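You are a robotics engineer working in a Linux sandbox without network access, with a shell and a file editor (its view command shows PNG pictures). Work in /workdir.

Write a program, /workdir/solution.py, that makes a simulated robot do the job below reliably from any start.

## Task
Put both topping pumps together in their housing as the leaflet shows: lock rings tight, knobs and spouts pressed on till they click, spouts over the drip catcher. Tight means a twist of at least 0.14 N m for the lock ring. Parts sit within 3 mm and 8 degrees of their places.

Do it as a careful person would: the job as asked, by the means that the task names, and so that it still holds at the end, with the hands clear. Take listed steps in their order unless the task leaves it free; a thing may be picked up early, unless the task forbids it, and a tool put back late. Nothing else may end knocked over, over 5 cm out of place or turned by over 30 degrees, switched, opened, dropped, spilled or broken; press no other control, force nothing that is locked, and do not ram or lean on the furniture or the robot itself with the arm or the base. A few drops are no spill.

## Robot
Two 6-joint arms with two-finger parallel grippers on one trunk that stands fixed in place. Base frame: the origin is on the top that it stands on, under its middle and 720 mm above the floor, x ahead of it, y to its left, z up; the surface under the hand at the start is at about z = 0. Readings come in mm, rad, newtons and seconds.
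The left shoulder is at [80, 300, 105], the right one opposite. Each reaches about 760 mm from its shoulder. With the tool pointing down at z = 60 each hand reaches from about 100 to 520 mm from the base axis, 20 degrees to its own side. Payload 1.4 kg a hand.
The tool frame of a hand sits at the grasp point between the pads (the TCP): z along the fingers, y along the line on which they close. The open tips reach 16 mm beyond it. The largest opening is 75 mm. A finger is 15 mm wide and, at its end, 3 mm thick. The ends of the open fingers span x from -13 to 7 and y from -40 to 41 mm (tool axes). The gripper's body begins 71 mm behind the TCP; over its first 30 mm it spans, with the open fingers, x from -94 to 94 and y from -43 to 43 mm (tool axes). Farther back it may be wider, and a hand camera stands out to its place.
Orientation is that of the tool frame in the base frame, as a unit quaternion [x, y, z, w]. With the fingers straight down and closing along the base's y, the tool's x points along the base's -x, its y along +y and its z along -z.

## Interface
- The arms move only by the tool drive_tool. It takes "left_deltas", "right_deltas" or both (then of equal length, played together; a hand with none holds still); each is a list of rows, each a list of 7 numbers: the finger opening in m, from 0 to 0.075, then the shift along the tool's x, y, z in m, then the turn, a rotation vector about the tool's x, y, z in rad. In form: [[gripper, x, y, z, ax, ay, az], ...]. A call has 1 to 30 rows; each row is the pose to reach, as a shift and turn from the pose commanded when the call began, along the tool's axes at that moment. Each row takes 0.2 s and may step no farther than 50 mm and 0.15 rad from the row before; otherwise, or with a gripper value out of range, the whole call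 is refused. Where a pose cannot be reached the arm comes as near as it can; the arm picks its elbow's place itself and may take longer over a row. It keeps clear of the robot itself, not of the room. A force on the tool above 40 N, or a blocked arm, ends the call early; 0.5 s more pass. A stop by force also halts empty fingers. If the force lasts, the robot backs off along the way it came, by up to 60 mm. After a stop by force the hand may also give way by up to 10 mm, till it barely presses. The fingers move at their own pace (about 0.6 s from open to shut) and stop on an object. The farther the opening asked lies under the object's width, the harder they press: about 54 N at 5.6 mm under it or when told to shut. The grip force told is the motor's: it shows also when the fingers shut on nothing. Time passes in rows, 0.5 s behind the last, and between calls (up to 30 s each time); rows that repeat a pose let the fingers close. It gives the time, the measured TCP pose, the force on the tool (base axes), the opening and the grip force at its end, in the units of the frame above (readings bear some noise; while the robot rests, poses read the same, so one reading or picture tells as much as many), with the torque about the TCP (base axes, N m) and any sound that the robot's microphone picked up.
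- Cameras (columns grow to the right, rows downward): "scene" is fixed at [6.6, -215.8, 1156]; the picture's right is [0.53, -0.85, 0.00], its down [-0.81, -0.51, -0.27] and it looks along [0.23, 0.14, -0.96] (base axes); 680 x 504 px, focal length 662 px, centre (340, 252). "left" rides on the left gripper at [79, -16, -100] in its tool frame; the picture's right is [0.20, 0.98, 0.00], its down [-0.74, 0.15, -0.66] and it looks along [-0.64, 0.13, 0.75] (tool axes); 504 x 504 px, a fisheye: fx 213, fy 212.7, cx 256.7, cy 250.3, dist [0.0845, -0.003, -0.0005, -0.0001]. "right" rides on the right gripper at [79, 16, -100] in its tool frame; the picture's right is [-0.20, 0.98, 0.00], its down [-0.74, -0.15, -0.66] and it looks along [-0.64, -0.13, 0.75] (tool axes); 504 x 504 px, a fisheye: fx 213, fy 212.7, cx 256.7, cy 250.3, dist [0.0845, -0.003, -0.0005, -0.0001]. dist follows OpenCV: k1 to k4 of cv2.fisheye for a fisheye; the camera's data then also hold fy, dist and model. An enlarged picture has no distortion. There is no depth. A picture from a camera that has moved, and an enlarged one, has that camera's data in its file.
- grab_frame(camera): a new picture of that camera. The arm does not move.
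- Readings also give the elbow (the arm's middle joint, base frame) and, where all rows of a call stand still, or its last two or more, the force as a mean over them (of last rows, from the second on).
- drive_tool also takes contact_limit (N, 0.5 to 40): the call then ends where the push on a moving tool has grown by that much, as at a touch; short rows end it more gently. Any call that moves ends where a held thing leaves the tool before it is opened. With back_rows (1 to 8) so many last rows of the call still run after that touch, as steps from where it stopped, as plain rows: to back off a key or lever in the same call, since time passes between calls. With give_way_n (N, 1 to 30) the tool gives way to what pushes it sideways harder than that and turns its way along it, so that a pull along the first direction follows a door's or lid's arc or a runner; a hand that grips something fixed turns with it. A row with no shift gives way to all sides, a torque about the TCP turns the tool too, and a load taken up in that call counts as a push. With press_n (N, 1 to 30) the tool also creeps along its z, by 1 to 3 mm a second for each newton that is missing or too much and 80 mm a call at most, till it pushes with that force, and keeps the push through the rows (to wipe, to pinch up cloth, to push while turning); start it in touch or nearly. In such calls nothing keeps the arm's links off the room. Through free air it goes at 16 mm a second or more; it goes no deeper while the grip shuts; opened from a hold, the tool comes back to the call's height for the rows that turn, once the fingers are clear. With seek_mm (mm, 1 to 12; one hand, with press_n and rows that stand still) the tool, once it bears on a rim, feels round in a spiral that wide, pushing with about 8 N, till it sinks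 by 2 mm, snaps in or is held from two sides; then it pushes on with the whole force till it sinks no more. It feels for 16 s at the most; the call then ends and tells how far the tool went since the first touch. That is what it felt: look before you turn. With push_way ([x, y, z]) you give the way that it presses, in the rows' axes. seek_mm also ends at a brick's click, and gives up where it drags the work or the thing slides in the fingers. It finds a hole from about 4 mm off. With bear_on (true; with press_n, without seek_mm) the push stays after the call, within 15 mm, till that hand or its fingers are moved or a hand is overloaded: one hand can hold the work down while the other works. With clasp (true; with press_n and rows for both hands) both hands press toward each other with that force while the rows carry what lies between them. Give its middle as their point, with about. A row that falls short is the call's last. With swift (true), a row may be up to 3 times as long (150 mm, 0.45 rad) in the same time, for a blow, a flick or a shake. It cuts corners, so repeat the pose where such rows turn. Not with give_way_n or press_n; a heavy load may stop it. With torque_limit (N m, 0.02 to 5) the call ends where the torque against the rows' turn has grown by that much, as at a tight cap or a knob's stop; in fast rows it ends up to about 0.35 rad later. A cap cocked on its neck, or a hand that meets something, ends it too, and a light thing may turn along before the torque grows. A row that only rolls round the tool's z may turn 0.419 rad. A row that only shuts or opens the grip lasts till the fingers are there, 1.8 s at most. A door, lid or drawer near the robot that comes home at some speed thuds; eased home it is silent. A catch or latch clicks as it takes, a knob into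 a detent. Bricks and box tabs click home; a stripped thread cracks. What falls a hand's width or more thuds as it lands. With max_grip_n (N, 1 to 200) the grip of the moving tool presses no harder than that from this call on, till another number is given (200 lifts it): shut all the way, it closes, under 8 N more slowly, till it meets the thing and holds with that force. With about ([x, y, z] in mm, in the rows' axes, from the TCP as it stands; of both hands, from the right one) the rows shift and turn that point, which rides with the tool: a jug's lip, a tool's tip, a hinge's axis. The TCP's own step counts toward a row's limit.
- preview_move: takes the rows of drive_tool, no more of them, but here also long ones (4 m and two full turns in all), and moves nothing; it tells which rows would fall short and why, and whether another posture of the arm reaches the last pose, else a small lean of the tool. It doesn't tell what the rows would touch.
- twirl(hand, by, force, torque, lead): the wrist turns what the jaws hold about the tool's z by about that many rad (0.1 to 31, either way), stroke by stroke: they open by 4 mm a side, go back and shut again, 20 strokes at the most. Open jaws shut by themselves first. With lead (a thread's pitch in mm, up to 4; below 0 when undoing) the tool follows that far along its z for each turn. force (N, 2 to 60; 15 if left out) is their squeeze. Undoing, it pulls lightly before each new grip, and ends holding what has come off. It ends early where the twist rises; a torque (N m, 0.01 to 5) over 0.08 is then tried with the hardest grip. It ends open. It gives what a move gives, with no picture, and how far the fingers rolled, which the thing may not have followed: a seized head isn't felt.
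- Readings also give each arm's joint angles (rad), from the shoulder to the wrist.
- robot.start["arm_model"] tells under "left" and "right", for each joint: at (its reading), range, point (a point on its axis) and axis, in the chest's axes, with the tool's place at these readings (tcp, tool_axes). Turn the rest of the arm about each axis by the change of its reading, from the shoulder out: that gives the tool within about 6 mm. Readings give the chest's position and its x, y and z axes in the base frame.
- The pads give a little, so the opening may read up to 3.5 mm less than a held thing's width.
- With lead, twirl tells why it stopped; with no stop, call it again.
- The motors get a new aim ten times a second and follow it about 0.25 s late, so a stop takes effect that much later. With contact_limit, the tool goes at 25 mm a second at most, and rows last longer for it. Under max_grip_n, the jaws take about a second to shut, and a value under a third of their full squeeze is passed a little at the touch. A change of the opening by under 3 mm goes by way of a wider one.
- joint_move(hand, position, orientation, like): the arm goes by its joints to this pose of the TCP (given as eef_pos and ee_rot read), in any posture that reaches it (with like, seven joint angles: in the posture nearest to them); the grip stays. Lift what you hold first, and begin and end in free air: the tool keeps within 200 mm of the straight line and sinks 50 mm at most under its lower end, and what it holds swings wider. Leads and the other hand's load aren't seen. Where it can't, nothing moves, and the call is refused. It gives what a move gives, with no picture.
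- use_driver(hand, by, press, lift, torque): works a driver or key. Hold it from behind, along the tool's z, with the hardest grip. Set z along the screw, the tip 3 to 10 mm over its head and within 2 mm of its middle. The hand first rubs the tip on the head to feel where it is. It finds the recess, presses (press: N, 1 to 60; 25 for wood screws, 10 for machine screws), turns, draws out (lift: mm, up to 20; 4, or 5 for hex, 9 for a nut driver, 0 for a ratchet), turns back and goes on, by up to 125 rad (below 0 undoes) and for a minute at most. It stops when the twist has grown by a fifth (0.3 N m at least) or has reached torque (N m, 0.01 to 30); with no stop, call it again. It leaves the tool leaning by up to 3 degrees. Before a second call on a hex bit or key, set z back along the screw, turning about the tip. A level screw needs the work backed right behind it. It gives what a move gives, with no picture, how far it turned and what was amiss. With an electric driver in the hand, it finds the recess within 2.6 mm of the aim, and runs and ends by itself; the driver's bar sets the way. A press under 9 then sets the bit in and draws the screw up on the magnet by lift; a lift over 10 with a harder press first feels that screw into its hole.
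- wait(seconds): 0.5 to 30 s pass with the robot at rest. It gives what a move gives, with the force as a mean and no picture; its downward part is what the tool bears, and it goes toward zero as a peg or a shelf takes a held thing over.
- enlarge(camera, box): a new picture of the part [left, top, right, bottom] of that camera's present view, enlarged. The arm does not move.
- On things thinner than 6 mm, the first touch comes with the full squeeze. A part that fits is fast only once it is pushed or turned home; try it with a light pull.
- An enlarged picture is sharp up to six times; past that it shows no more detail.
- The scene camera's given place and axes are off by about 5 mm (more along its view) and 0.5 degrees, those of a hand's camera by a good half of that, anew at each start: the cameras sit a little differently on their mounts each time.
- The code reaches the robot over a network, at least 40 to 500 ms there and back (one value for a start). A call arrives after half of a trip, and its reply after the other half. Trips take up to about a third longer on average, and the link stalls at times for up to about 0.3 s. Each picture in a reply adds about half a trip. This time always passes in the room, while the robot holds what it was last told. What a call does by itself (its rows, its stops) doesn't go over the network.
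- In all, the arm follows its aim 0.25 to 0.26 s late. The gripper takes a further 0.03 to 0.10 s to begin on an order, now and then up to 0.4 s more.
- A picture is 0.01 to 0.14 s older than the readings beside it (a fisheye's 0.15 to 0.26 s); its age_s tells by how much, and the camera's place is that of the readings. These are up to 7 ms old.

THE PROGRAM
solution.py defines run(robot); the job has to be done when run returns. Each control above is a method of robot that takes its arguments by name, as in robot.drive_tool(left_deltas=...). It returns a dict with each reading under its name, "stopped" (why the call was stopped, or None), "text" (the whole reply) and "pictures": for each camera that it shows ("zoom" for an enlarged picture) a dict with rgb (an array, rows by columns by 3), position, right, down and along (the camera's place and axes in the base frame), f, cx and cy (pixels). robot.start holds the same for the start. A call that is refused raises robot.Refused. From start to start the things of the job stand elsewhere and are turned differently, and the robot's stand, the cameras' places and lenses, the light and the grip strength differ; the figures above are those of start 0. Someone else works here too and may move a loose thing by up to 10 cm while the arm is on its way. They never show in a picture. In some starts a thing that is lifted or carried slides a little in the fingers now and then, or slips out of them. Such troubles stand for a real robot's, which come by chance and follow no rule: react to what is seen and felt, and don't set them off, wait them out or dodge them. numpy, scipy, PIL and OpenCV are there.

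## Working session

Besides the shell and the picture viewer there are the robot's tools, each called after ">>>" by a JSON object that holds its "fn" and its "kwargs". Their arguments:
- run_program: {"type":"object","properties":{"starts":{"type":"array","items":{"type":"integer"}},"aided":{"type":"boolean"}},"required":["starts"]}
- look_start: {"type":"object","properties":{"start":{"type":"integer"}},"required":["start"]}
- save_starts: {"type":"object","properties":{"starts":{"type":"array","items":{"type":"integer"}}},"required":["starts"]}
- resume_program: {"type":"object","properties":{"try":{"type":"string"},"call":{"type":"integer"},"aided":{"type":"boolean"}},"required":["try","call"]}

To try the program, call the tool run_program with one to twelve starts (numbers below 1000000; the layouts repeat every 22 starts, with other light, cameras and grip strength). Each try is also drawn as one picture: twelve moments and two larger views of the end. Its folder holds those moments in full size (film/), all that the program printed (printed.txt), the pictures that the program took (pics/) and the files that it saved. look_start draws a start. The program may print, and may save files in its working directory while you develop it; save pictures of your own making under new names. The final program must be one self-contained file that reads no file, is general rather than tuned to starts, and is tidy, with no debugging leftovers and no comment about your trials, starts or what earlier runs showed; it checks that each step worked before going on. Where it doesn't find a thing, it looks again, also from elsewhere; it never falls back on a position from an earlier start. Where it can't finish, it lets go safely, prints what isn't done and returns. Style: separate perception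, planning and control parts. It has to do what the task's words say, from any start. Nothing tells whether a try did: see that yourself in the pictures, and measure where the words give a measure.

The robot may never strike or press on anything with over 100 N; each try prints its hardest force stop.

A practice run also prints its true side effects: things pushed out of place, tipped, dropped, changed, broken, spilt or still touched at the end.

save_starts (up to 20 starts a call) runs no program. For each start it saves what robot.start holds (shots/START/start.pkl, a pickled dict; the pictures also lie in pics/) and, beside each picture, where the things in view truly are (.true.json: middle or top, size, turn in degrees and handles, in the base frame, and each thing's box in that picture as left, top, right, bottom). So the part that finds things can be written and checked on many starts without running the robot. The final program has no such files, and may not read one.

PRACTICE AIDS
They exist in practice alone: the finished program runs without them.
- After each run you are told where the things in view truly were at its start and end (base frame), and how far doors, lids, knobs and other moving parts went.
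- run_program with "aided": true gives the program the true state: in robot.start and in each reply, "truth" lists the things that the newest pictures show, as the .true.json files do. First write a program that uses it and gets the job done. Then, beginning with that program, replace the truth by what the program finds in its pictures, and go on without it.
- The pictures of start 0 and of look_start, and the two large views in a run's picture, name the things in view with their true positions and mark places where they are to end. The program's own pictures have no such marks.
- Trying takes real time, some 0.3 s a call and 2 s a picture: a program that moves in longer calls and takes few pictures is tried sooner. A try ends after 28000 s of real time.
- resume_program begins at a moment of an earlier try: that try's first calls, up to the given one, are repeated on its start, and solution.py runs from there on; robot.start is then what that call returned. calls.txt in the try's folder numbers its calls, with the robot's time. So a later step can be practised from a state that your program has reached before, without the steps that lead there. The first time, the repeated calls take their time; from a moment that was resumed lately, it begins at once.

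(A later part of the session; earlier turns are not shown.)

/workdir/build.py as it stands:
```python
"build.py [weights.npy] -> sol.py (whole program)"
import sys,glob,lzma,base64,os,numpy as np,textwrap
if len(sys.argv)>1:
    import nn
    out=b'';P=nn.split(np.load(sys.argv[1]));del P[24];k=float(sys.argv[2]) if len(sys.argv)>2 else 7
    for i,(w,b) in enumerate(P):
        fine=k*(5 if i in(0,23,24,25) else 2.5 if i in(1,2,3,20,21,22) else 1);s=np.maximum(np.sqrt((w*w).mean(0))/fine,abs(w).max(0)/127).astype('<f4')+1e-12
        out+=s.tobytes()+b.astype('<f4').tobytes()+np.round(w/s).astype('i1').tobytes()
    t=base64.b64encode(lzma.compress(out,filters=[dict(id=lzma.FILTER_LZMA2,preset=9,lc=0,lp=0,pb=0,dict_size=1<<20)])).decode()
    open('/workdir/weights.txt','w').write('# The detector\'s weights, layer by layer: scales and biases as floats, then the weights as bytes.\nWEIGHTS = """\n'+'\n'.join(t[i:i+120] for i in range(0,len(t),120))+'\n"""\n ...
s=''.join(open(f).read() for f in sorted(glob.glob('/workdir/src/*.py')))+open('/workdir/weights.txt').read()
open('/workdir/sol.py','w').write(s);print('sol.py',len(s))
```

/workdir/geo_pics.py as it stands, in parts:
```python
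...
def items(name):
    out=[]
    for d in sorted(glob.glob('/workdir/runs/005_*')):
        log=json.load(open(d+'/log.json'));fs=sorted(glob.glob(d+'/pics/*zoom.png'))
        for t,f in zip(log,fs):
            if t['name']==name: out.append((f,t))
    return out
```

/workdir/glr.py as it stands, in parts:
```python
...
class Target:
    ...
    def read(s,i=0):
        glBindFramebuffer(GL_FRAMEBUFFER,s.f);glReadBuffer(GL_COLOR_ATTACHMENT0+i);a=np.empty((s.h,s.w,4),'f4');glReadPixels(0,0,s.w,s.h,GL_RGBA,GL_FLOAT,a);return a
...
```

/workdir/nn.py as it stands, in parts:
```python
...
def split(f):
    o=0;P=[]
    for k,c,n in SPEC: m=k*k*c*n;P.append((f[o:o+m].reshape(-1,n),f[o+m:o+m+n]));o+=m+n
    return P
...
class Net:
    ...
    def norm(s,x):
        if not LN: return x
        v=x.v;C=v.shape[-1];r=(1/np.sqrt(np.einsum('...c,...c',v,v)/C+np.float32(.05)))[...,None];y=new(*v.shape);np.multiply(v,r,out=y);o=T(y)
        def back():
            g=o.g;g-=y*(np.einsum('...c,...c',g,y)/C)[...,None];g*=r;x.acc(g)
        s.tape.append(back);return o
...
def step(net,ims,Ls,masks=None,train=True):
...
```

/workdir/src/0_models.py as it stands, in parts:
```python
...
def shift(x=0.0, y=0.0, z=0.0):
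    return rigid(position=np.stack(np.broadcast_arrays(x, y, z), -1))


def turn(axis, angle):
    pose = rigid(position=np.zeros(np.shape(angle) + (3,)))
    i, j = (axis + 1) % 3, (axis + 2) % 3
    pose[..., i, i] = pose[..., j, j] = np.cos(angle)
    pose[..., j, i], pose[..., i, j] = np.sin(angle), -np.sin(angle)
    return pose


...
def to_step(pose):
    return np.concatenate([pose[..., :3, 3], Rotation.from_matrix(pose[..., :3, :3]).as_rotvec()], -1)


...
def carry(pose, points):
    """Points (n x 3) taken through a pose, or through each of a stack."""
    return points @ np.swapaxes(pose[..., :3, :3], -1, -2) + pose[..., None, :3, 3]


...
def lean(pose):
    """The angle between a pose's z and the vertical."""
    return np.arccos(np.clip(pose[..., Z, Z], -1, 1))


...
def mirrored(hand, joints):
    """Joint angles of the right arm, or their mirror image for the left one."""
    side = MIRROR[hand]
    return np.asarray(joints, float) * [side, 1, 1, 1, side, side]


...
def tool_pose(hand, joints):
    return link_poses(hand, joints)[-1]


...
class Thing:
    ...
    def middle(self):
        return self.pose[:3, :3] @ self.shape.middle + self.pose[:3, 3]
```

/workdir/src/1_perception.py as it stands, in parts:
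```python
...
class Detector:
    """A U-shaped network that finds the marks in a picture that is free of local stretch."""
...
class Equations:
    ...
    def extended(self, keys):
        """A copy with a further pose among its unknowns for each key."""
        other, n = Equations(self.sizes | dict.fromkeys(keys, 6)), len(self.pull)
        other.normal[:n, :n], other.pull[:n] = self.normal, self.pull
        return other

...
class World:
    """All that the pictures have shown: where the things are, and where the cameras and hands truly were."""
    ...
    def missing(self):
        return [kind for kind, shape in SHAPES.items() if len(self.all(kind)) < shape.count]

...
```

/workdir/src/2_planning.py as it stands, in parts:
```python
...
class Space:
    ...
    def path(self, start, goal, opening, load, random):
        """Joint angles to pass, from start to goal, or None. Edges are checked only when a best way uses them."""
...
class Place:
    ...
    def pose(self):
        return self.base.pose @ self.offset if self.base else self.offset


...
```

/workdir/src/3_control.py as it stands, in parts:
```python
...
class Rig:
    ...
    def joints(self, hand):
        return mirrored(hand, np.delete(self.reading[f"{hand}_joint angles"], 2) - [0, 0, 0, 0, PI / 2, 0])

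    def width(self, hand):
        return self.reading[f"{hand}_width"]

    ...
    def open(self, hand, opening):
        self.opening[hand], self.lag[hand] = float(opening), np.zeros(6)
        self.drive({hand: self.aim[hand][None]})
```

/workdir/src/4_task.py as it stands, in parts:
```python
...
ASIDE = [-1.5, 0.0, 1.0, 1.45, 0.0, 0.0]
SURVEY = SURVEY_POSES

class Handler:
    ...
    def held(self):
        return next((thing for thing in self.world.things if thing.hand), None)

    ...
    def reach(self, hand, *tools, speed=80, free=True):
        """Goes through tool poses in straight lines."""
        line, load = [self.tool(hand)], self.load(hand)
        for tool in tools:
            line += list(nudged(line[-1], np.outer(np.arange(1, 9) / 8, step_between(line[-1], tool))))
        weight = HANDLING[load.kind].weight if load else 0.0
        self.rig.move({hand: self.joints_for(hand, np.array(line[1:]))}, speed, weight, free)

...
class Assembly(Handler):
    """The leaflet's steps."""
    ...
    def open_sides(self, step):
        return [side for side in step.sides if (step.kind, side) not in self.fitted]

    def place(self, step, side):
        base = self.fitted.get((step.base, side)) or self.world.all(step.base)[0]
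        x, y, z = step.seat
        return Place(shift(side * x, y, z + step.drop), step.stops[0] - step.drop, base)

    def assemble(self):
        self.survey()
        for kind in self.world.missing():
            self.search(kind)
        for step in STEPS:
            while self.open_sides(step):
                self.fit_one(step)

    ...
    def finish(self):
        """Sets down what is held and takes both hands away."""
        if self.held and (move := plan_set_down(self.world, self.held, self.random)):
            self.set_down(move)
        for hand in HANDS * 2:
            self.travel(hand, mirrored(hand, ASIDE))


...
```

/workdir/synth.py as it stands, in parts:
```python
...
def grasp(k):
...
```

```bash
cd /workdir; cat t_cal2.py; cat t_cal.py | head -80; cat rect.py | head -40; cat mont.py
```

```text
"BA with free joint errors per view -> /tmp/err_RUN.pkl"
import sys,time,pickle;from sol import *
from rect import pics
from t_cal import report,draw
import kin
np.set_printoptions(suppress=True,linewidth=190,precision=1)
def load(run,play=None):
    P=pics(run);H=[p for p in P if p['cam']!='scene' and not p['box']]
    if play is not None: HandCamera.PLAY=np.array(play)
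    w=World({h:inv(tool_pose(h,kin.readq(p['last'],h)))@camera_pose(p) for p in H for h in [p['cam']]});vs=[w.add_view('scene',p) for p in P if p['cam']=='scene' and p['box']]
    w.discover(vs);w.adjust()
    for i,p in enumerate(H):
        w.add_view(p['cam'],p,kin.readq(p['last'],p['cam']),p['last'][p['cam']+'_width'])
        if i in(3,7,15,31): w.adjust(4)
    for k in range(2):
        w.adjust(4);w.discover(w.views[:40])
        for v in w.views:
            if v.camera!='scene': w.register(v)
    w.adjust(6);return w
if __name__=='__main__':
  for run in sys.argv[1:]:
    t0=time.time();w=load(run);print(run,time.time()-t0);report(w,run)
    for h in HANDS:
        V=[v for v in w.views if v.camera==h];n=np.array([sum(len(i) for i,j in v.matches.values()) for v in V]);c=w.cameras[h];E=c.errors(c.values)
        print(h,'matches',n.mean(),'of',np.mean([len(v.seen) for v in V]),'own',np.std([v.own*c.PLAY*1e3 for v,k in zip(V,n) if k>8],0));print(E[:3]*[[1e3],[1e3],[100]]);print((E[3:]*[1,1,1,1e3,1e3,1e3]).reshape(4,12))
import sys,time,pickle;from sol import *
from rect import pics
import kin
def truth(run):
    import layouts;return layouts.load()[int(run.split('start')[1])%22]
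def report(w,run):
    T=truth(run)
    for t in w.things:
        c=[u for u in T if t.kind.split()[-1] in u['name']];n=sum(len(v.matches[t][0]) for v in w.views if t in v.matches)
        if c: u=min(c,key=lambda u:norm(u['centre']-t.middle));print(f"{t.kind}[{n}] {np.round(t.middle-u['centre'],1)} {np.degrees(lean(t.pose)):.0f}/{u['tilt']}",end='; ')
        else: print(f"{t.kind}[{n}] {t.middle.round()}",end='; ')
    print()
def draw(w,v,s=1.5):
    im=cv2.resize(v.picture['rgb'],None,fx=s,fy=s,interpolation=cv2.INTER_CUBIC);P=lambda p:tuple(np.round(((p+.5)*s-.5)*16).astype(int).tolist())
    m=set(j for i,js in v.matches.values() for j in js)
    for j,(d,p) in enumerate(zip(v.seen,pixels_of(v.picture,v.seen['ray']))):
        cv2.circle(im,P(p),24,(0,255,0) if j in m else(255,0,0),-1,cv2.LINE_AA,4)
        if j not in m and d['trust']>.4: cv2.putText(im,str(d['mark']),tuple((p*s).astype(int).tolist()),0,.35,(255,0,0))
    for t in w.things:
        X=carry(inv(v.pose)@t.pose,t.shape.marks)
        for p in pixels_of(v.picture,X[in_picture(v.picture,X)]): cv2.circle(im,P(p),64,(255,0,255),1,cv2.LINE_AA,4)
    return im
if __name__=='__main__':
    run=sys.argv[1];P=pics(run);w=World();t0=time.time();vs=[]
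    for p in P:
        if p['cam']=='scene' and (p['box'] or len(vs)<8): vs.append(w.add_view('scene',p))
    print(time.time()-t0);w.discover(vs);w.adjust();print(time.time()-t0);report(w,run)
    for p in P:
        if p['cam']!='scene' and not p['box']: w.add_view(p['cam'],p,kin.readq(p['last'],p['cam']))
    for k in range(2):
        w.adjust(6);w.discover(w.views)
        for v in w.views:
            if v.camera!='scene': w.register(v)
    w.adjust(6);print(time.time()-t0);report(w,run);print(w.cameras['scene'].values*SceneCamera.SPREAD)
    H=[v for v in w.views if v.camera!='scene']
    for v in sorted(H,key=lambda v:v.camera): print(v.camera,sum(len(i) for i,j in v.matches.values()),len(v.seen),np.round(v.own*HandCamera.SPREAD*[1,1,1,1e3,1e3,1e3]),v.posture.round(1))
    from mont import mont
    mont([draw(w,v,1.3) for v in H[2:8]],'/tmp/m.png',3)
import json,numpy as np,cv2
from PIL import Image
def loadcam(f):
    c=json.load(open(f.replace('.png','.json')));c['rgb']=np.array(Image.open(f).convert('RGB'));return c
def rect(c,P,half,n=600,up=(0,0,1),grid=True):
    R=np.array([c['right'],c['down'],c['along']]);d=np.array(P,float)-c['position'];D=np.linalg.norm(d);z=d/D
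    x=np.cross(z,up);x/=np.linalg.norm(x);y=np.cross(z,x)
    g=(np.arange(n)+.5-n/2)*2*half/n
    X=(d+g[None,:,None]*x+g[:,None,None]*y)@R.T
    im=cv2.remap(c['rgb'],(c['f']*X[...,0]/X[...,2]+c['cx']-.5).astype('f4'),(c['f']*X[...,1]/X[...,2]+c['cy']-.5).astype('f4'),cv2.INTER_CUBIC)
    return im,np.degrees(np.arcsin(-z@up))
def top(c,x0,x1,y0,y1,z,s):
    R=np.array([c['right'],c['down'],c['along']])
    xs=x1-(np.arange(int((x1-x0)*s))+.5)/s;ys=y1-(np.arange(int((y1-y0)*s))+.5)/s
    P=np.stack(np.broadcast_arrays(xs[:,None],ys[None,:],z),-1);X=(P-c['position'])@R.T
    return cv2.remap(c['rgb'],(c['f']*X[...,0]/X[...,2]+c['cx']-.5).astype('f4'),(c['f']*X[...,1]/X[...,2]+c['cy']-.5).astype('f4'),cv2.INTER_CUBIC)
import pickle
def pics(run):
    out=[]
    for e in pickle.load(open(f'/workdir/runs/{run}/log.pkl','rb')):
        if e['kind']=='pic':
            c=dict(list(e['r']['pictures'].values())[0]);c['cam']=e['cam'];c['last']=e['last'];c['truth']=e['r'].get('truth');c['box']=e.get('box');out.append(c)
    return out
def gridded(im,x0,x1,y0,y1,s,step=50):
    im=im.copy()
    for x in range(int(np.ceil(x0/step))*step,x1,step):
        v=int((x1-x)*s);cv2.putText(im,str(x),(2,v-2),0,.4,(255,0,255))
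        for y in range(int(np.ceil(y0/step))*step,y1,step):
            u=int((y1-y)*s);cv2.drawMarker(im,(u,v),(255,0,255),0,5);cv2.putText(im,str(y),(u,10),0,.4,(255,0,255))
    return im
import sys
from PIL import Image, ImageDraw
def mont(files,out,cols=3,size=None,labels=None):
    ims=[Image.open(f).convert('RGB') if isinstance(f,str) else (f if isinstance(f,Image.Image) else Image.fromarray(f)) for f in files]
    if size: ims=[i.resize(size,Image.LANCZOS) for i in ims]
    w=max(i.width for i in ims);h=max(i.height for i in ims)
    rows=(len(ims)+cols-1)//cols
    W=Image.new('RGB',(w*cols,h*rows))
    for k,im in enumerate(ims):
        W.paste(im,((k%cols)*w,(k//cols)*h))
        if labels: ImageDraw.Draw(W).text(((k%cols)*w+3,(k//cols)*h+3),str(labels[k]),fill=(255,255,0),stroke_width=1,stroke_fill=(0,0,0))
    W.save(out)
if __name__=='__main__':
    mont(sys.argv[3:],sys.argv[1],int(sys.argv[2]),labels=[s[-22:] for s in sys.argv[3:]])
```

```bash
cd /workdir; python3 - <<'E'
s=open('src/4_task.py').read()
s=s.replace("SURVEY = SURVEY_POSES","""SURVEY = [[-0.07, -0.01, 1.77, 1.16, -0.61, 1.78], [-1.15, -0.2, 1.86, 1.09, -0.43, 1.75],
          [-1.64, -0.44, 2.12, 1.41, -0.74, 1.26], [-1.6, -0.41, 1.96, 1.47, -0.25, 1.79],
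          [0.75, -0.43, 1.84, 1.46, 0.02, 1.52], [0.36, 0.4, 1.13, 1.32, 0.33, -1.24],
          [0.82, -0.19, 1.81, 1.36, 0.46, -1.55], [-0.2, 0.09, 1.71, 1.18, 0.52, -1.74],
          [-1.03, -0.46, 1.92, 1.47, 0.22, -1.47]]""")
open('src/4_task.py','w').write(s)
E
cat > harness.py <<'E'
"dev harness: logs, checkpoints. cfg.json: until (kind or 'survey'), resume (checkpoint path), extra (module with go(job,W))"
import sys,os,time,pickle,json,traceback,io,shutil,numpy as np
import sol
from sol import *
np.set_printoptions(suppress=True,linewidth=200,precision=1)
NAME={'housing':'pump housing','catcher':'drip catcher','jar':'pump jar','body':'pump body','ball':'valve ball','spring':'return spring','plunger':'plunger','ring':'lock ring','brown knob':'pump knob','red knob':'pump knob','spout':'spout'}
LOG=None;DEPTH=0;W=None;JOB=None
def log(*a): print(f'{W.n:4d} {W.t:6.1f}'+' '*DEPTH,*a,file=LOG,flush=True)
def slim(r):
    r=dict(r);r['pictures']={k:{a:b for a,b in p.items() if a!='rgb'} for k,p in r.get('pictures',{}).items()};return r
class Wrap:
    def __init__(s,robot,start=None,n=0):
        s._r=robot;s.Refused=robot.Refused;s.start=start or robot.start;s.n=n;s.t=0;s.f=open('calls.pkl','wb');s.truth=robot.start.get('truth') or []
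        pickle.dump((n,'start',{},s.start),s.f)
    def __getattr__(s,name):
        def call(**kw):
            try: r=getattr(s._r,name)(**kw)
            except s.Refused as e: log('REFUSED',name,e);raise
            s.n+=1;s.t=r.get('time_s',s.t);pickle.dump((s.n,name,kw,slim(r)),s.f);s.f.flush()
            s.truth=r.get('truth') or []
            if name not in('grab_frame','enlarge'):
                for h in HANDS:
                    if h+'_deltas' in kw or kw.get('hand')==h:
                        o={k:v for k,v in kw.items() if 'deltas' not in k}
                        snd=[l for l in r['text'].split('\n') if not l.startswith(('left_','right_','time_s','chest','truth')) and l.strip()]
                        log('.',h[0],len(kw.get(h+'_deltas',[])),o or '',np.array(r[h+'_eef_pos']),'F',np.array(r.get(h+'_mean force',r[h+'_ft_force'])),'T',r[h+'_ft_torque'],'w',r[h+'_width'],r['stopped'] or '',' | '.join(snd)[:300])
            return r
        return call
def true_of(t):
    c=[u for u in W.truth if u['name']==NAME.get(t.kind)]
    if c:
        u=min(c,key=lambda u:norm(u['centre']-t.middle))
        if norm(u['centre']-t.middle)<60: return u
def gauge(world):
    "planar motion that takes truth into the world frame"
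    P=[(t.middle,np.array(u['centre'])) for t in world.things if not t.hand and t.kind!='spout' for u in [true_of(t)] if u]
    if len(P)<3: return np.eye(4)
    a,b=map(np.array,zip(*P));w=np.ones(len(a))
    for k in range(8):
        ma,mb=w@a/w.sum(),w@b/w.sum();A,B=a-ma,b-mb
        G=shift(*ma[:2])@turn(Z,np.arctan2(w@(B[:,0]*A[:,1]-B[:,1]*A[:,0]),w@(A*B)[:,:2].sum(1)))@shift(*-mb[:2])
        w=1/(1+(norm(carry(G,b)-a,axis=1)/2)**2)
    return G
def errors(world,least=0):
    G=gauge(world);out=[]
    for t in world.things:
        u=true_of(t)
        if u:
            e=t.middle-carry(G,np.array([u['centre']]))[0];d=np.degrees(lean(t.pose))
            if t.hand or norm(e)>least: out.append(f"{'*'*bool(t.hand)}{t.kind} {e} {d:.0f}/{u['tilt']}")
        elif not least or t.hand: out.append(f"{t.kind} @{t.middle.round()} {np.degrees(lean(t.pose)):.0f}")
    return '; '.join(out)
def show(a):
    if isinstance(a,Move): return f"<{a.part.kind} {a.hand} from {a.part.middle.round()} to {a.place.pose[:3,3].round()} w{a.grasp['width']} g{a.grasp['pose'][:3,3]} gz{a.grasp['pose'][:3,2]} tilt {180-np.degrees(lean(a.take)):.0f}/{180-np.degrees(lean(a.give)):.0f}>"
    if isinstance(a,(Thing,Step)): return a.kind
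    if isinstance(a,np.ndarray): return str(a[:3,3] if a.shape==(4,4) else a) if a.size<17 else '..'
    return str(a) if isinstance(a,(str,int,float,bool,np.number,np.bool_)) else '_'
class Saver(pickle.Pickler):
    def persistent_id(s,o):
        if isinstance(o,Wrap): return 'robot'
        if isinstance(o,Detector): return 'det'
        if isinstance(o,np.ndarray) and o.dtype==np.uint8 and o.ndim==3: return o.shape
class Loader(pickle.Unpickler):
    def persistent_load(s,k): return W if k=='robot' else Detector() if k=='det' else np.broadcast_to(np.uint8(0),k)
def load(path): return Loader(open(path,'rb')).load()
def checkpoint(job): Saver(open(f'ck{W.n}.pkl','wb')).dump(job)
def trace(cls,name,before=None,after=None):
    f=getattr(cls,name,None)
    if not f: return
    def g(self,*a,**k):
        global DEPTH
        if before: before(self)
        log(name,*map(show,a));DEPTH+=1;t0=time.process_time()
        try: r=f(self,*a,**k)
        except Setback as e:
            if not getattr(e,'told',0): log('SETBACK',e);e.told=1
            raise
        finally: DEPTH-=1
        if after: after(self,r)
        if isinstance(r,(bool,np.bool_,float,str)) and r is not True: log('->',name,r)
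        return r
    setattr(cls,name,g)
def dump_view(world,v):
    pickle.dump(dict(call=v.call,cam=v.camera,pose=v.pose,n=sum(len(i) for i,j in v.matches.values()),opening=v.width,tools=v.tools,mount=world.cameras[v.camera].mount if v.camera!='scene' else None,
        things=[(t.kind,t.pose if t in world.things and t.since<=v.number and not t.hand else p,h,f) for t,p,h,f in v.snap]+[(t.kind,t.pose,None,t.fitted) for t in world.things if t.since<=v.number and all(t is not s[0] for s in v.snap)]),VF);VF.flush()
def instrument():
    for n in 'travel back_off inspect search post_watcher take let_go align set_down put_in lower check_seat recover finish press_home screw_on'.split()+CFG.get('trace',[]): trace(Assembly,n)
    def snap(s,views):
        for v in views: v.snap=[(t,t.pose,t.hand,t.fitted) for t in s.world.things]
        log('seen',[f'{v.camera[0]}{sum(len(i) for i,j in v.matches.values())}' for v in views],errors(s.world,3))
    trace(Assembly,'look',after=snap)
    def done(s,r):
        log('survey',to_step(gauge(s.world))*[1,1,1,1e3,1e3,1e3],errors(s.world),'MISSING',s.world.missing());checkpoint(s)
        if CFG.get('until')=='survey': raise Stop
    trace(Assembly,'survey',after=done)
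    trace(Assembly,'make_move',before=checkpoint)
    for n in CFG.get('ck',[]): trace(Assembly,n,before=checkpoint)
    f=Assembly.fit_one
    def fit_one(s,step):
        if step.kind==CFG.get('until'): raise Stop
        return f(s,step)
    Assembly.fit_one=fit_one
    av=World.add_view
    def add_view(w,*a,**k):
        v=av(w,*a,**k);v.call=W.n;v.snap=[(t,t.pose,t.hand,t.fitted) for t in w.things if w.count>40];v.tools={h:(JOB.rig.joints(h),JOB.rig.width(h)) for h in HANDS};v.width=None if v.camera=='scene' else JOB.rig.width(v.camera);return v
    World.add_view=add_view
    rm=World.remember
    def remember(w,keep=0):
        for v in w.views[:len(w.views)-keep]*(len(w.views)>keep): dump_view(w,v)
        rm(w,keep)
    World.remember=remember
    pm=sol.plan_move
    def plan(*a,**k):
        t0=time.process_time();m=pm(*a,**k);log('plan',show(m),f'{time.process_time()-t0:.1f}s');return m
    sol.plan_move=plan
class Stop(Exception): pass
def run(robot):
    global LOG,W,CFG,VF,JOB
    CFG=json.load(open('/workdir/cfg.json'));LOG=open('log.txt','w');VF=open('views.pkl','wb');instrument()
    if CFG.get('resume'):
        p='/workdir/runs/'+CFG['resume'];W=Wrap(robot,pickle.load(open(os.path.dirname(p)+'/calls.pkl','rb'))[3],int(p.split('/ck')[1][:-4]));JOB=job=load(p);job.rig.reading={**job.rig.reading,**robot.start};Assembly.survey=lambda s:None
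    else: W=Wrap(robot);JOB=job=Assembly(W)
    if 'patience' in CFG: Assembly.PATIENCE=CFG['patience']
    try:
        if CFG.get('extra'): __import__(CFG['extra']).go(job,W,log)
        else: job.assemble()
    except Stop: pass
    except Exception: traceback.print_exc(file=LOG);print(traceback.format_exc()[-250:])
    try:
        if CFG.get('until')!='survey': job.finish()
    except Exception: traceback.print_exc(file=LOG)
    job.world.remember();log('END cpu',time.process_time(),len(job.fitted));print('fitted',len(job.fitted),'missing',job.world.missing())
E
cat > solution.py <<'E'
import os,sys
os.environ['OPENBLAS_NUM_THREADS']='1'
sys.path.insert(0,'/workdir')
from harness import run
E
cp solution.py stub.py
echo '{"until":"survey"}' > cfg.json; python3 build.py w2.npy; tail -2 train2.log; cat runs/010_start0/calls.txt | head -5; python3 - <<'E'
import pickle
L=pickle.load(open('/workdir/runs/010_start0/log.pkl','rb'))
for e in L[:40]:
    if e['kind']!='pic': print(e['r']['text'][:1500]);print(e['r'].keys(), e['r']['pictures'].keys());break
for e in L[:40]:
    if e['kind']=='pic': print(e['r']['text'][:600]);print(e['r'].keys(), e['r']['pictures'].keys());break
E
```

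```text
sol.py 488274
583s it 3009 heat 3.269 err 1.467 scale 0.233 aux 2.365 gn 197.4 w 136
874s it 4246 heat 3.075 err 1.394 scale 0.215 aux 2.258 gn 176.5 w 144
1 1.8 s drive_tool
2 4.1 s drive_tool
3 5.2 s joint_move
4 6.5 s drive_tool
5 7.8 s drive_toolTraceback (most recent call last):
  File "<stdin>", line 2, in <module>
FileNotFoundError: [Errno 2] No such file or directory: '/workdir/runs/010_start0/log.pkl'
```

>>> {"fn": "run_program", "kwargs": {"starts": [0,1,3,4], "aided": true}}

```text
start 0: the program ran to its end; ended at 55 s after 37 calls; force stops 0; side effects: none; picture: runs/011_start0/film.png
truly, at the start (base frame, mm): pump housing middle [303.0, -25.0, 41.0], turned -90.0 degrees; drip catcher middle [252.0, -493.0, 10.0], turned 175.0 degrees; pump jar middle [433.0, 378.0, 55.0], turned -41.0 degrees; pump body middle [371.0, 237.0, 65.0], turned 81.0 degrees; valve ball middle [266.0, 233.0, 16.0], turned 166.0 degrees; return spring middle [464.0, 7.0, 35.0], turned 168.0 degrees; plunger middle [280.0, 187.0, 50.0], turned -2.0 degrees; pump jar middle [418.0, -366.0, 58.0], turned 95.0 degrees; pump body middle [387.0, -208.0, 65.0], turned 36.0 degrees; valve ball middle [512.0, -180.0, 8.0], turned 3.0 degrees; return spring middle [92.0, 26.0, 35.0], turned 139.0 degrees; plunger middle [282.0, -207.0, 50.0], turned 14.0 degrees; lock ring middle [70.0, 130.0, 9.0], turned -173.0 degrees; pump knob middle [453.0, 70.0, 13.0], turned -1.0 degrees; spout middle [184.0, 233.0, 9.0], turned 167.0 degrees; lock ring middle [181.0, -359.0, 14.0], turned 76.0 degrees
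truly, at the end (base frame, mm): pump housing middle [303.0, -25.0, 41.0], turned -90.0 degrees; drip catcher middle [252.0, -493.0, 10.0], turned 175.0 degrees; pump jar middle [433.0, 378.0, 55.0], turned -41.0 degrees; pump body middle [371.0, 237.0, 65.0], turned 81.0 degrees; valve ball middle [266.0, 233.0, 16.0], turned 166.0 degrees; return spring middle [464.0, 7.0, 35.0], turned 168.0 degrees; plunger middle [280.0, 187.0, 50.0], turned -2.0 degrees; pump jar middle [418.0, -366.0, 58.0], turned 95.0 degrees; pump body middle [387.0, -208.0, 65.0], turned 36.0 degrees; valve ball middle [512.0, -180.0, 8.0], turned 3.0 degrees; return spring middle [92.0, 26.0, 35.0], turned 139.0 degrees; plunger middle [282.0, -207.0, 50.0], turned 14.0 degrees; lock ring middle [70.0, 130.0, 9.0], turned -173.0 degrees; pump knob middle [453.0, 70.0, 13.0], turned -1.0 degrees; spout middle [184.0, 233.0, 9.0], turned 167.0 degrees; lock ring middle [181.0, -359.0, 14.0], turned 76.0 degrees
fitted 0 missing ['leaflet', 'ball', 'red knob']

start 1: the program ran to its end; ended at 37 s after 36 calls; force stops 0; side effects: none; picture: runs/011_start1/film.png
truly, at the start (base frame, mm): pump housing middle [303.0, -125.0, 41.0], turned -90.0 degrees; drip catcher middle [468.0, -621.0, 10.0], turned -173.0 degrees; pump jar middle [470.0, 224.0, 58.0], turned -178.0 degrees; pump body middle [462.0, 37.0, 65.0], turned -178.0 degrees; return spring middle [88.0, -77.0, 35.0], turned 133.0 degrees; plunger middle [242.0, 108.0, 50.0], turned -53.0 degrees; pump jar middle [441.0, -455.0, 58.0], turned 70.0 degrees; pump body middle [410.0, -321.0, 65.0], turned -90.0 degrees; valve ball middle [132.0, -314.0, 8.0], turned 138.0 degrees; return spring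 middle [355.0, -540.0, 35.0], turned 62.0 degrees; plunger middle [70.0, -414.0, 42.0], turned -163.0 degrees; lock ring middle [140.0, 92.0, 9.0], turned 141.0 degrees; pump knob middle [317.0, 206.0, 22.0], turned 86.0 degrees; spout middle [302.0, 314.0, 8.0], turned 49.0 degrees; lock ring middle [179.0, -555.0, 9.0], turned -129.0 degrees; pump knob middle [42.0, -168.0, 13.0], turned -136.0 degrees
truly, at the end (base frame, mm): pump housing middle [303.0, -125.0, 41.0], turned -90.0 degrees; drip catcher middle [468.0, -621.0, 10.0], turned -173.0 degrees; pump jar middle [470.0, 224.0, 58.0], turned -178.0 degrees; pump body middle [462.0, 37.0, 65.0], turned -178.0 degrees; valve ball middle [540.0, 205.0, 8.0], turned -10.0 degrees; plunger middle [242.0, 108.0, 50.0], turned -53.0 degrees; pump jar middle [441.0, -455.0, 58.0], turned 70.0 degrees; pump body middle [410.0, -321.0, 65.0], turned -90.0 degrees; valve ball middle [132.0, -314.0, 8.0], turned 138.0 degrees; return spring middle [355.0, -540.0, 35.0], turned 62.0 degrees; plunger middle [70.0, -414.0, 42.0], turned -163.0 degrees; pump knob middle [317.0, 206.0, 22.0], turned 86.0 degrees; spout middle [302.0, 314.0, 8.0], turned 49.0 degrees; lock ring middle [179.0, -555.0, 9.0], turned -129.0 degrees; pump knob middle [42.0, -168.0, 13.0], turned -136.0 degrees; teal drying board middle [338.0, -370.0, 23.0], turned -90.0 degrees
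fitted 0 missing ['leaflet', 'ball', 'red knob']

start 3: the program ran to its end; ended at 48 s after 37 calls; force stops 0; side effects: none; picture: runs/011_start3/film.png
truly, at the start (base frame, mm): pump housing middle [253.0, -175.0, 41.0], turned -90.0 degrees; drip catcher middle [185.0, -627.0, 10.0], turned -44.0 degrees; pump jar middle [316.0, 143.0, 58.0], turned 94.0 degrees; pump body middle [363.0, 22.0, 65.0], turned -90.0 degrees; valve ball middle [311.0, 241.0, 8.0], turned 100.0 degrees; return spring middle [115.0, -58.0, 35.0], turned 83.0 degrees; plunger middle [396.0, -157.0, 42.0], turned -41.0 degrees; pump jar middle [363.0, -472.0, 58.0], turned -90.0 degrees; pump body middle [363.0, -372.0, 65.0], turned -90.0 degrees; valve ball middle [375.0, -558.0, 8.0], turned 83.0 degrees; return spring middle [403.0, -619.0, 35.0], turned 121.0 degrees; plunger middle [250.0, -365.0, 50.0], turned -146.0 degrees; lock ring middle [403.0, -62.0, 13.0], turned -19.0 degrees; pump knob middle [213.0, -38.0, 21.0], turned 10.0 degrees; spout middle [161.0, 179.0, 11.0], turned -53.0 degrees; lock ring middle [-13.0, -153.0, 9.0], turned 86.0 degrees
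truly, at the end (base frame, mm): pump housing middle [253.0, -175.0, 41.0], turned -90.0 degrees; drip catcher middle [185.0, -627.0, 10.0], turned -44.0 degrees; pump jar middle [316.0, 143.0, 58.0], turned 94.0 degrees; pump body middle [363.0, 22.0, 65.0], turned -90.0 degrees; valve ball middle [311.0, 241.0, 8.0], turned 100.0 degrees; return spring middle [115.0, -58.0, 35.0], turned 83.0 degrees; plunger middle [396.0, -157.0, 42.0], turned -41.0 degrees; pump jar middle [363.0, -472.0, 58.0], turned -90.0 degrees; pump body middle [363.0, -372.0, 65.0], turned -90.0 degrees; valve ball middle [375.0, -558.0, 8.0], turned 83.0 degrees; return spring middle [403.0, -619.0, 35.0], turned 121.0 degrees; plunger middle [250.0, -365.0, 50.0], turned -146.0 degrees; lock ring middle [403.0, -62.0, 13.0], turned -19.0 degrees; pump knob middle [213.0, -38.0, 21.0], turned 10.0 degrees; spout middle [161.0, 179.0, 11.0], turned -53.0 degrees; lock ring middle [-13.0, -153.0, 9.0], turned 86.0 degrees
fitted 0 missing ['leaflet', 'spout']

start 4: the program ran to its end; ended at 39 s after 36 calls; force stops 0; side effects: none; picture: runs/011_start4/film.png
truly, at the start (base frame, mm): pump housing middle [325.0, -212.0, 41.0], turned -94.0 degrees; drip catcher middle [364.0, -765.0, 10.0], turned -175.0 degrees; pump jar middle [384.0, 79.0, 58.0], turned -142.0 degrees; pump body middle [413.0, -28.0, 65.0], turned -90.0 degrees; return spring middle [350.0, 169.0, 35.0], turned 3.0 degrees; plunger middle [84.0, -48.0, 42.0], turned -152.0 degrees; pump jar middle [583.0, -566.0, 50.0], turned 160.0 degrees; pump body middle [413.0, -422.0, 65.0], turned -90.0 degrees; valve ball middle [66.0, -161.0, 8.0], turned -164.0 degrees; return spring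 middle [242.0, -398.0, 43.0], turned -52.0 degrees; plunger middle [374.0, -485.0, 50.0], turned 14.0 degrees; lock ring middle [90.0, 54.0, 9.0], turned 173.0 degrees; pump knob middle [402.0, 176.0, 13.0], turned 170.0 degrees; spout middle [200.0, 76.0, 17.0], turned 0.0 degrees; lock ring middle [375.0, -665.0, 9.0], turned 114.0 degrees; pump knob middle [475.0, -342.0, 13.0], turned -96.0 degrees
truly, at the end (base frame, mm): pump housing middle [325.0, -212.0, 41.0], turned -94.0 degrees; drip catcher middle [364.0, -765.0, 10.0], turned -175.0 degrees; pump jar middle [384.0, 79.0, 58.0], turned -142.0 degrees; pump body middle [413.0, -28.0, 65.0], turned -90.0 degrees; return spring middle [350.0, 169.0, 35.0], turned 3.0 degrees; plunger middle [84.0, -48.0, 42.0], turned -152.0 degrees; pump jar middle [583.0, -566.0, 50.0], turned 160.0 degrees; pump body middle [413.0, -422.0, 65.0], turned -90.0 degrees; valve ball middle [66.0, -161.0, 8.0], turned -164.0 degrees; return spring middle [242.0, -398.0, 43.0], turned -52.0 degrees; plunger middle [374.0, -485.0, 50.0], turned 14.0 degrees; lock ring middle [90.0, 54.0, 9.0], turned 173.0 degrees; pump knob middle [402.0, 176.0, 13.0], turned 170.0 degrees; spout middle [200.0, 76.0, 17.0], turned 0.0 degrees; lock ring middle [375.0, -665.0, 9.0], turned 114.0 degrees; pump knob middle [475.0, -342.0, 13.0], turned -96.0 degrees
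fitted 0 missing ['leaflet', 'ball']
```

```bash
cd /workdir; head -c 1800 runs/011_start0/log.txt; for i in 0 1 3 4; do tail -n 2 runs/011_start$i/log.txt; done
```

```text
   0    0.0 survey
   1    4.6  . l 19  [ 82.7 612.3 336.7] F [-0.1  0.4 -0.1] T [0.01, -0.02, -0.01] w 75.1  left joints allow a turn about the tool's z of: [2.094, -2.094] | right joints allow a turn about the tool's z of: [2.094, -2.094]
   1    4.6  . r 19  [  82.4 -612.6  336.6] F [-0.1  0.1 -0.9] T [0.01, 0.02, -0.05] w 74.9  left joints allow a turn about the tool's z of: [2.094, -2.094] | right joints allow a turn about the tool's z of: [2.094, -2.094]
  11   16.8  . l 16  [390.7 193.2 203.5] F [-2.1 -1.1 -1.4] T [0.02, -0.02, 0.0] w 75.1  left joints allow a turn about the tool's z of: [4.014, -0.175] | right joints allow a turn about the tool's z of: [0.175, -4.014]
  11   16.8  . r 16  [ 388.  -192.6  202.5] F [ 2.7 -1.   1.4] T [-0.01, 0.07, -0.02] w 74.9  left joints allow a turn about the tool's z of: [4.014, -0.175] | right joints allow a turn about the tool's z of: [0.175, -4.014]
  14   21.3  . l 11  [284.6 531.3 213.2] F [-0.3  0.1  1.2] T [-0.01, 0.04, -0.02] w 75.1  left joints allow a turn about the tool's z of: [4.014, -0.175] | right joints allow a turn about the tool's z of: [0.175, -4.014]
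  14   21.3  . r 11  [ 283.8 -532.9  215. ] F [0.5 0.3 0.6] T [0.02, 0.02, -0.03] w 74.9  left joints allow a turn about the tool's z of: [4.014, -0.175] | right joints allow a turn about the tool's z of: [0.175, -4.014]
  17   24.6  . l 5  [190.8 465.4 208.2] F [0.6 1.2 1.3] T [0.0, 0.04, 0.05] w 75.1  left joints allow a turn about the tool's z of: [3.84, -0.698] | right joints allow a turn about the tool's z of: [0.698, -3.84]
  17   24.6  . r 5  [ 191.5 -463.1  209.1] F [ 0.1 -2.5  1.6] T [-0.02, 0.05, -0.04] w 74.9  left joints allow a turn about the tool's z of: [3.84, -0.698] | right joints allow a turn about the tool's z of: [0.698, -3.84]
  20   28.4   37   54.0 survey [ 0.5 -2.5  0.   0.   0.  19.7] housing [ 0.8 -0.3  0. ] 0/0; left board @[342. 230.  22.] 0; right board @[ 344. -267.   22.] 0; jar [ 0.1  2.7 -0.2] 5/5; jar [ 3.7 -3.3 -6.3] 0/0; body [ 0.1  1.8 -0.2] 0/0; body [ 0.3 -1.  -0.4] 0/0; ball [-0.4  1.4  0.2] 0/0; spring [-0.9  0.7  0. ] 0/0; spring [ 1.5 -0.7  0. ] 0/0; plunger [0.4 1.1 0.4] 0/0; plunger [ 0.5 -2.1 -0.1] 0/0; ring [-2.  -0.6 -0. ] 0/0; ring [-2.1 -3.4  2.6] 0/12; brown knob @[ 222. -164.   13.] 0; spout [-1.  -1.5 -0.4] 96/78; spout @[455. -69.   9.] 96; catcher [-1.3 -2.5 -0.6] 0/0 MISSING ['leaflet', 'ball', 'red knob']
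  37   54.0 END cpu 15.156898656 0
  36   37.1 survey [ 2.  -0.6  0.   0.   0.  -4.6] right board @[ 339. -370.   22.] 0; housing [0.9 0.2 0. ] 0/0; left board @[340. 118.  22.] 0; jar [ 1.5  2.5 -0. ] 0/0; jar [ 2.6 -2.1  0.1] 0/0; body [ 0.9  1.3 -0.1] 0/0; body [-1.2  0.3 -0.6] 1/4; ball [-0.5 -0.7 -0.1] 0/0; spring [-0.5  1.6 -0.2] 0/0; spring [ 0.9 -4.1 -0.1] 0/0; plunger [-0.1  2.4  0.3] 0/0; plunger [-1.2 -2.   0.1] 0/0; ring [-1.9  1.7  0.3] 0/0; ring [-0.6 -3.   0.1] 0/0; brown knob @[  41. -169.   13.] 0; spout [0.1 2.1 0.4] 96/96; spout @[ 137. -153.    9.] 96; catcher [ 0.9 -2.4 -0.7] 0/0 MISSING ['leaflet', 'ball', 'red knob']
  36   37.1 END cpu 15.466663887 0
  37   47.3 survey [ 0.5 -2.8  0.   0.   0.   4. ] left board @[288.  69.  22.] 0; right board @[ 289. -422.   22.] 0; housing [0.6 0.4 0. ] 0/0; jar [0.9 3.3 0.3] 0/0; jar [ 1.2 -1.3  0.1] 0/0; body [ 0.5 -0.7 -0.3] 0/0; body [ 0.3  2.1 -0.1] 0/0; ball [ 0.6 -2.5 -0.1] 0/0; ball [-0.6  3.5 -0.2] 0/0; spring [-1.7  1.6  0. ] 0/0; spring [ 0.1 -4.2 -0. ] 0/0; plunger @[ 252. -368.   50.] 0; plunger [0.4 0.5 0.1] 0/0; ring [-3.4  0.1  0.1] 0/0; ring [ 2.2  0.9 -4. ] 0/11; brown knob [-2.4  2.3 -8.3] 0/0; red knob [-3.1 -2.6 -0.4] 0/0; spout [-3.   2.1 -2.1] 96/98; catcher [-1.  -2.  -0.4] 0/0 MISSING ['leaflet', 'spout']
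  37   47.3 END cpu 18.233411526 0
  36   39.0 survey [-13.3   0.4   0.    0.    0.  -13.9] left board @[325.  16.  22.] 0; right board @[ 318. -472.   22.] 0; housing [ 0.9 -0.4  0. ] 0/0; jar [-0.2  1.5  0.3] 0/0; jar [ 2.  -1.5 -0.1] 0/0; body [ 0.8 -1.3 -0.1] 0/0; body [ 0.4  1.2 -0.2] 0/0; ball [-1.6  0.   0.3] 0/0; spring [ 0.2 -1.  -0. ] 0/0; spring [ 0.4  2.6 -0.1] 0/0; plunger [-1.1  1.9  0.3] 0/0; plunger [ 1.8 -2.5  0.1] 0/0; ring [-1.6  1.5  0.1] 0/0; ring [-0.8 -2.6 -0.2] 0/0; brown knob [-1.1  3.1 -0.5] 0/0; red knob [ 0.9 -0.9 -0.5] 0/0; spout @[ 142. -386.    9.] 96; spout [ 1.1  1.7 -7.9] 96/126; catcher [-1.2 -0.4 -0.5] 0/0 MISSING ['leaflet', 'ball']
  36   39.0 END cpu 16.700213126 0
```

```bash
cd /workdir; sed -i "s/'left_','right_','time_s'/'left_','right_','left joints allow','right joints allow','time_s'/" harness.py
cat > t_plan.py <<'E'
"offline: whole job with a fake robot from a survey checkpoint"
import os;os.environ['OPENBLAS_NUM_THREADS']='1'
import sys,glob,pickle,time,harness as H,sol;from sol import *
class Fake:
    class Refused(Exception): pass
    n=0;t=0;truth=[]
def drive(s,rows,**o):
    s.reading=dict(s.reading)
    for h,q in rows.items():
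        T=tool_pose(h,np.vstack([s.aim[h],q]));d=to_step(inv(T[:-1])@T[1:]);assert norm(d[:,:3],axis=1).max()<50 and norm(d[:,3:],axis=1).max()<.15
        s.aim[h]=q[-1];s.reading[h+'_joint angles']=np.insert(mirrored(h,q[-1])+[0,0,0,0,PI/2,0],2,0);s.reading[h+'_width']=s.opening[h] or s.w
    H.W.n+=1;H.W.t+=.8+.2*len(q)
Rig.drive=drive;Assembly.look=lambda *a,**k:[];sol.support_for=lambda *a:9;Assembly.survey=lambda s:None
tk=Assembly.take
def take(s,m): s.rig.w=m.grasp['width'];tk(s,m)
Assembly.take=take
def down(s,m,over): s.reach(m.hand,m.give)
Assembly.press_home=Assembly.screw_on=down;Assembly.search=lambda *a:False
H.CFG={};H.checkpoint=lambda j:None;H.VF=open('/dev/null','wb');H.dump_view=lambda *a:None;H.instrument();Assembly.PATIENCE=4
for run in sys.argv[1:]:
    H.W=Fake();H.W.start=pickle.load(open(f'runs/{run}/calls.pkl','rb'))[3];H.LOG=open(f'/tmp/plan_{run}.txt','w')
    job=H.JOB=H.load(min(glob.glob(f'runs/{run}/ck*'),key=os.path.getmtime));t0=time.process_time();out=[]
    for step in STEPS:
        n=H.W.t
        try:
            while job.open_sides(step): job.fit_one(step)
            out.append(f'{step.kind} {H.W.t-n:.0f}')
        except Setback as e:
            out.append(f'{step.kind} FAIL({len(job.world.all(step.kind))})')
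            if job.held: job.held.hand=None
            for side in job.open_sides(step):
                t=Thing(step.kind,shift(z=-step.drop)@job.place(step,side).pose,fitted=True);job.world.things.append(t);job.world.memory=job.world.memory.extended([t]);job.fitted[step.kind,side]=t
    print(run,f'cpu {time.process_time()-t0:.0f} t {H.W.t:.0f}',', '.join(out),flush=True)
E
python3 t_plan.py 011_start0; grep -E "plan |SETBACK|-> " /tmp/plan_011_start0.txt | cut -c1-200
```

```text
ball: the ball wasn't found
ball: the ball wasn't found
ball: the ball wasn't found
ball: the ball wasn't found
red knob: the red knob wasn't found
red knob: the red knob wasn't found
red knob: the red knob wasn't found
red knob: the red knob wasn't found
011_start0 cpu 11 t 616 jar 65, body 114, ball FAIL(1), spring 49, plunger 48, ring 68, brown knob 28, red knob FAIL(0), spout 179, catcher 42
   0    0.0  plan <jar right from [ 429. -363.   52.] to [338. -73.  11.] w58.0 g[ 0.  0. 86.] gz[ 0.   0.9 -0.5] tilt 60/60> 0.1s
  14   30.8  plan <jar left from [426. 387.  55.] to [336.  31.  11.] w2.2 g[28.  0. 88.] gz[-0.  -0.6 -0.8] tilt 34/38> 0.0s
  28   65.0  plan <body left from [367. 244.  65.] to [354. -73.  23.] w33.5 g[ -3.4   1.4 108.7] gz[ 0.6 -0.2 -0.8] tilt 38/38> 0.3s
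  47  110.6  plan <body right from [ 392. -204.   65.] to [126. -88.   0.] w33.5 g[ -1.5   1.5 109.6] gz[ 0.2 -0.2 -0.9] tilt 20/20> 0.3s
  61  140.8  plan <body left from [131. -73.  55.] to [352.  31.  23.] w33.5 g[ -1.1  -2.8 109.2] gz[ 0.2  0.5 -0.9] tilt 30/30> 0.1s
  80  179.4  plan <ball left from [261. 237.  16.] to [352.  31. 137.] w16.0 g[-0.   0.  21.3] gz[ 0.  0. -1.] tilt 25/25> 0.1s
  93  201.8  -> search False
  93  201.8  SETBACK the ball wasn't found
  93  201.8  -> search False
  93  201.8  SETBACK the ball wasn't found
  93  201.8  -> search False
  93  201.8  SETBACK the ball wasn't found
  93  201.8  -> search False
  93  201.8  SETBACK the ball wasn't found
  93  201.8  plan <spring left from [466.  13.  35.] to [352.  31. 115.] w23.5 g[ 0.  0. 58.] gz[ 0.5  0.  -0.9] tilt 30/30> 0.9s
 106  223.8  plan <spring left from [91. 26. 35.] to [354. -73. 115.] w23.5 g[ 0.  0. 58.] gz[ 0.6  0.  -0.8] tilt 38/38> 0.4s
 120  251.0  plan <plunger left from [277. 191.  50.] to [352.  31. 113.] w10.0 g[ 0.  0. 70.] gz[ 0.5  0.  -0.9] tilt 30/30> 0.8s
 133  273.6  plan <plunger right from [ 287. -206.   50.] to [354. -73. 113.] w10.0 g[ 0.  0. 70.] gz[ 0.5  0.  -0.9] tilt 30/30> 0.3s
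 147  299.0  plan <ring left from [ 66. 128.   9.] to [352.  31. 123.] w46.0 g[-6.5  0.  20.3] gz[ 0.5  0.  -0.9] tilt 30/30> 0.4s
 166  332.6  plan <ring right from [ 186. -361.   17.] to [354. -73. 123.] w46.0 g[-5.   0.  17.7] gz[ 0.5  0.  -0.9] tilt 30/30> 0.1s
 185  367.2  plan <brown knob left from [ 222. -164.   13.] to [352.  31. 185.] w36.0 g[-5.5  0.  27.5] gz[ 0.5  0.  -0.9] tilt 30/30> 0.1s
 199  395.2  -> search False
 199  395.2  SETBACK the red knob wasn't found
 199  395.2  -> search False
 199  395.2  SETBACK the red knob wasn't found
 199  395.2  -> search False
 199  395.2  SETBACK the red knob wasn't found
 199  395.2  -> search False
 199  395.2  SETBACK the red knob wasn't found
 199  395.2  plan <spout left from [179. 233.   9.] to [145. -12.  12.] w17.0 g[10.6 -0.  16.2] gz[-1.   0.   0.3] tilt 9/9> 0.9s
 213  427.2  plan <spout right from [159. -50.   6.] to [300. -74. 114.] w17.0 g[11.   0.  27.6] gz[-0.8  0.  -0.6] tilt 44/52> 0.3s
 227  455.8  plan <spout right from [455. -69.   9.] to [158. -77.  12.] w12.0 g[ 13.7 -22.6  46.9] gz[-1.  -0.2  0.1] tilt 9/9> 0.8s
 241  487.6  plan <spout left from [ 148. -116.    6.] to [ 109. -102.   12.] w17.0 g[13.5 -0.  15.4] gz[-1.   0.   0.3] tilt 9/9> 0.6s
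 255  516.0  plan <spout left from [ 117. -142.    6.] to [112. 165.  12.] w17.0 g[13.5 -0.  15.4] gz[-1.   0.   0.3] tilt 9/9> 0.6s
 267  536.2  plan <spout right from [122. 126.   6.] to [298.  30. 114.] w12.0 g[ 14.7 -33.5  49.8] gz[-0.9  0.5 -0.1] tilt 32/85> 0.5s
 281  574.2  plan <catcher right from [ 261. -493.    9.] to [237. -23.   6.] w39.0 g[ 0.   2.1 23.8] gz[-0.  -0.2 -1. ] tilt 10/10> 0.1s
```

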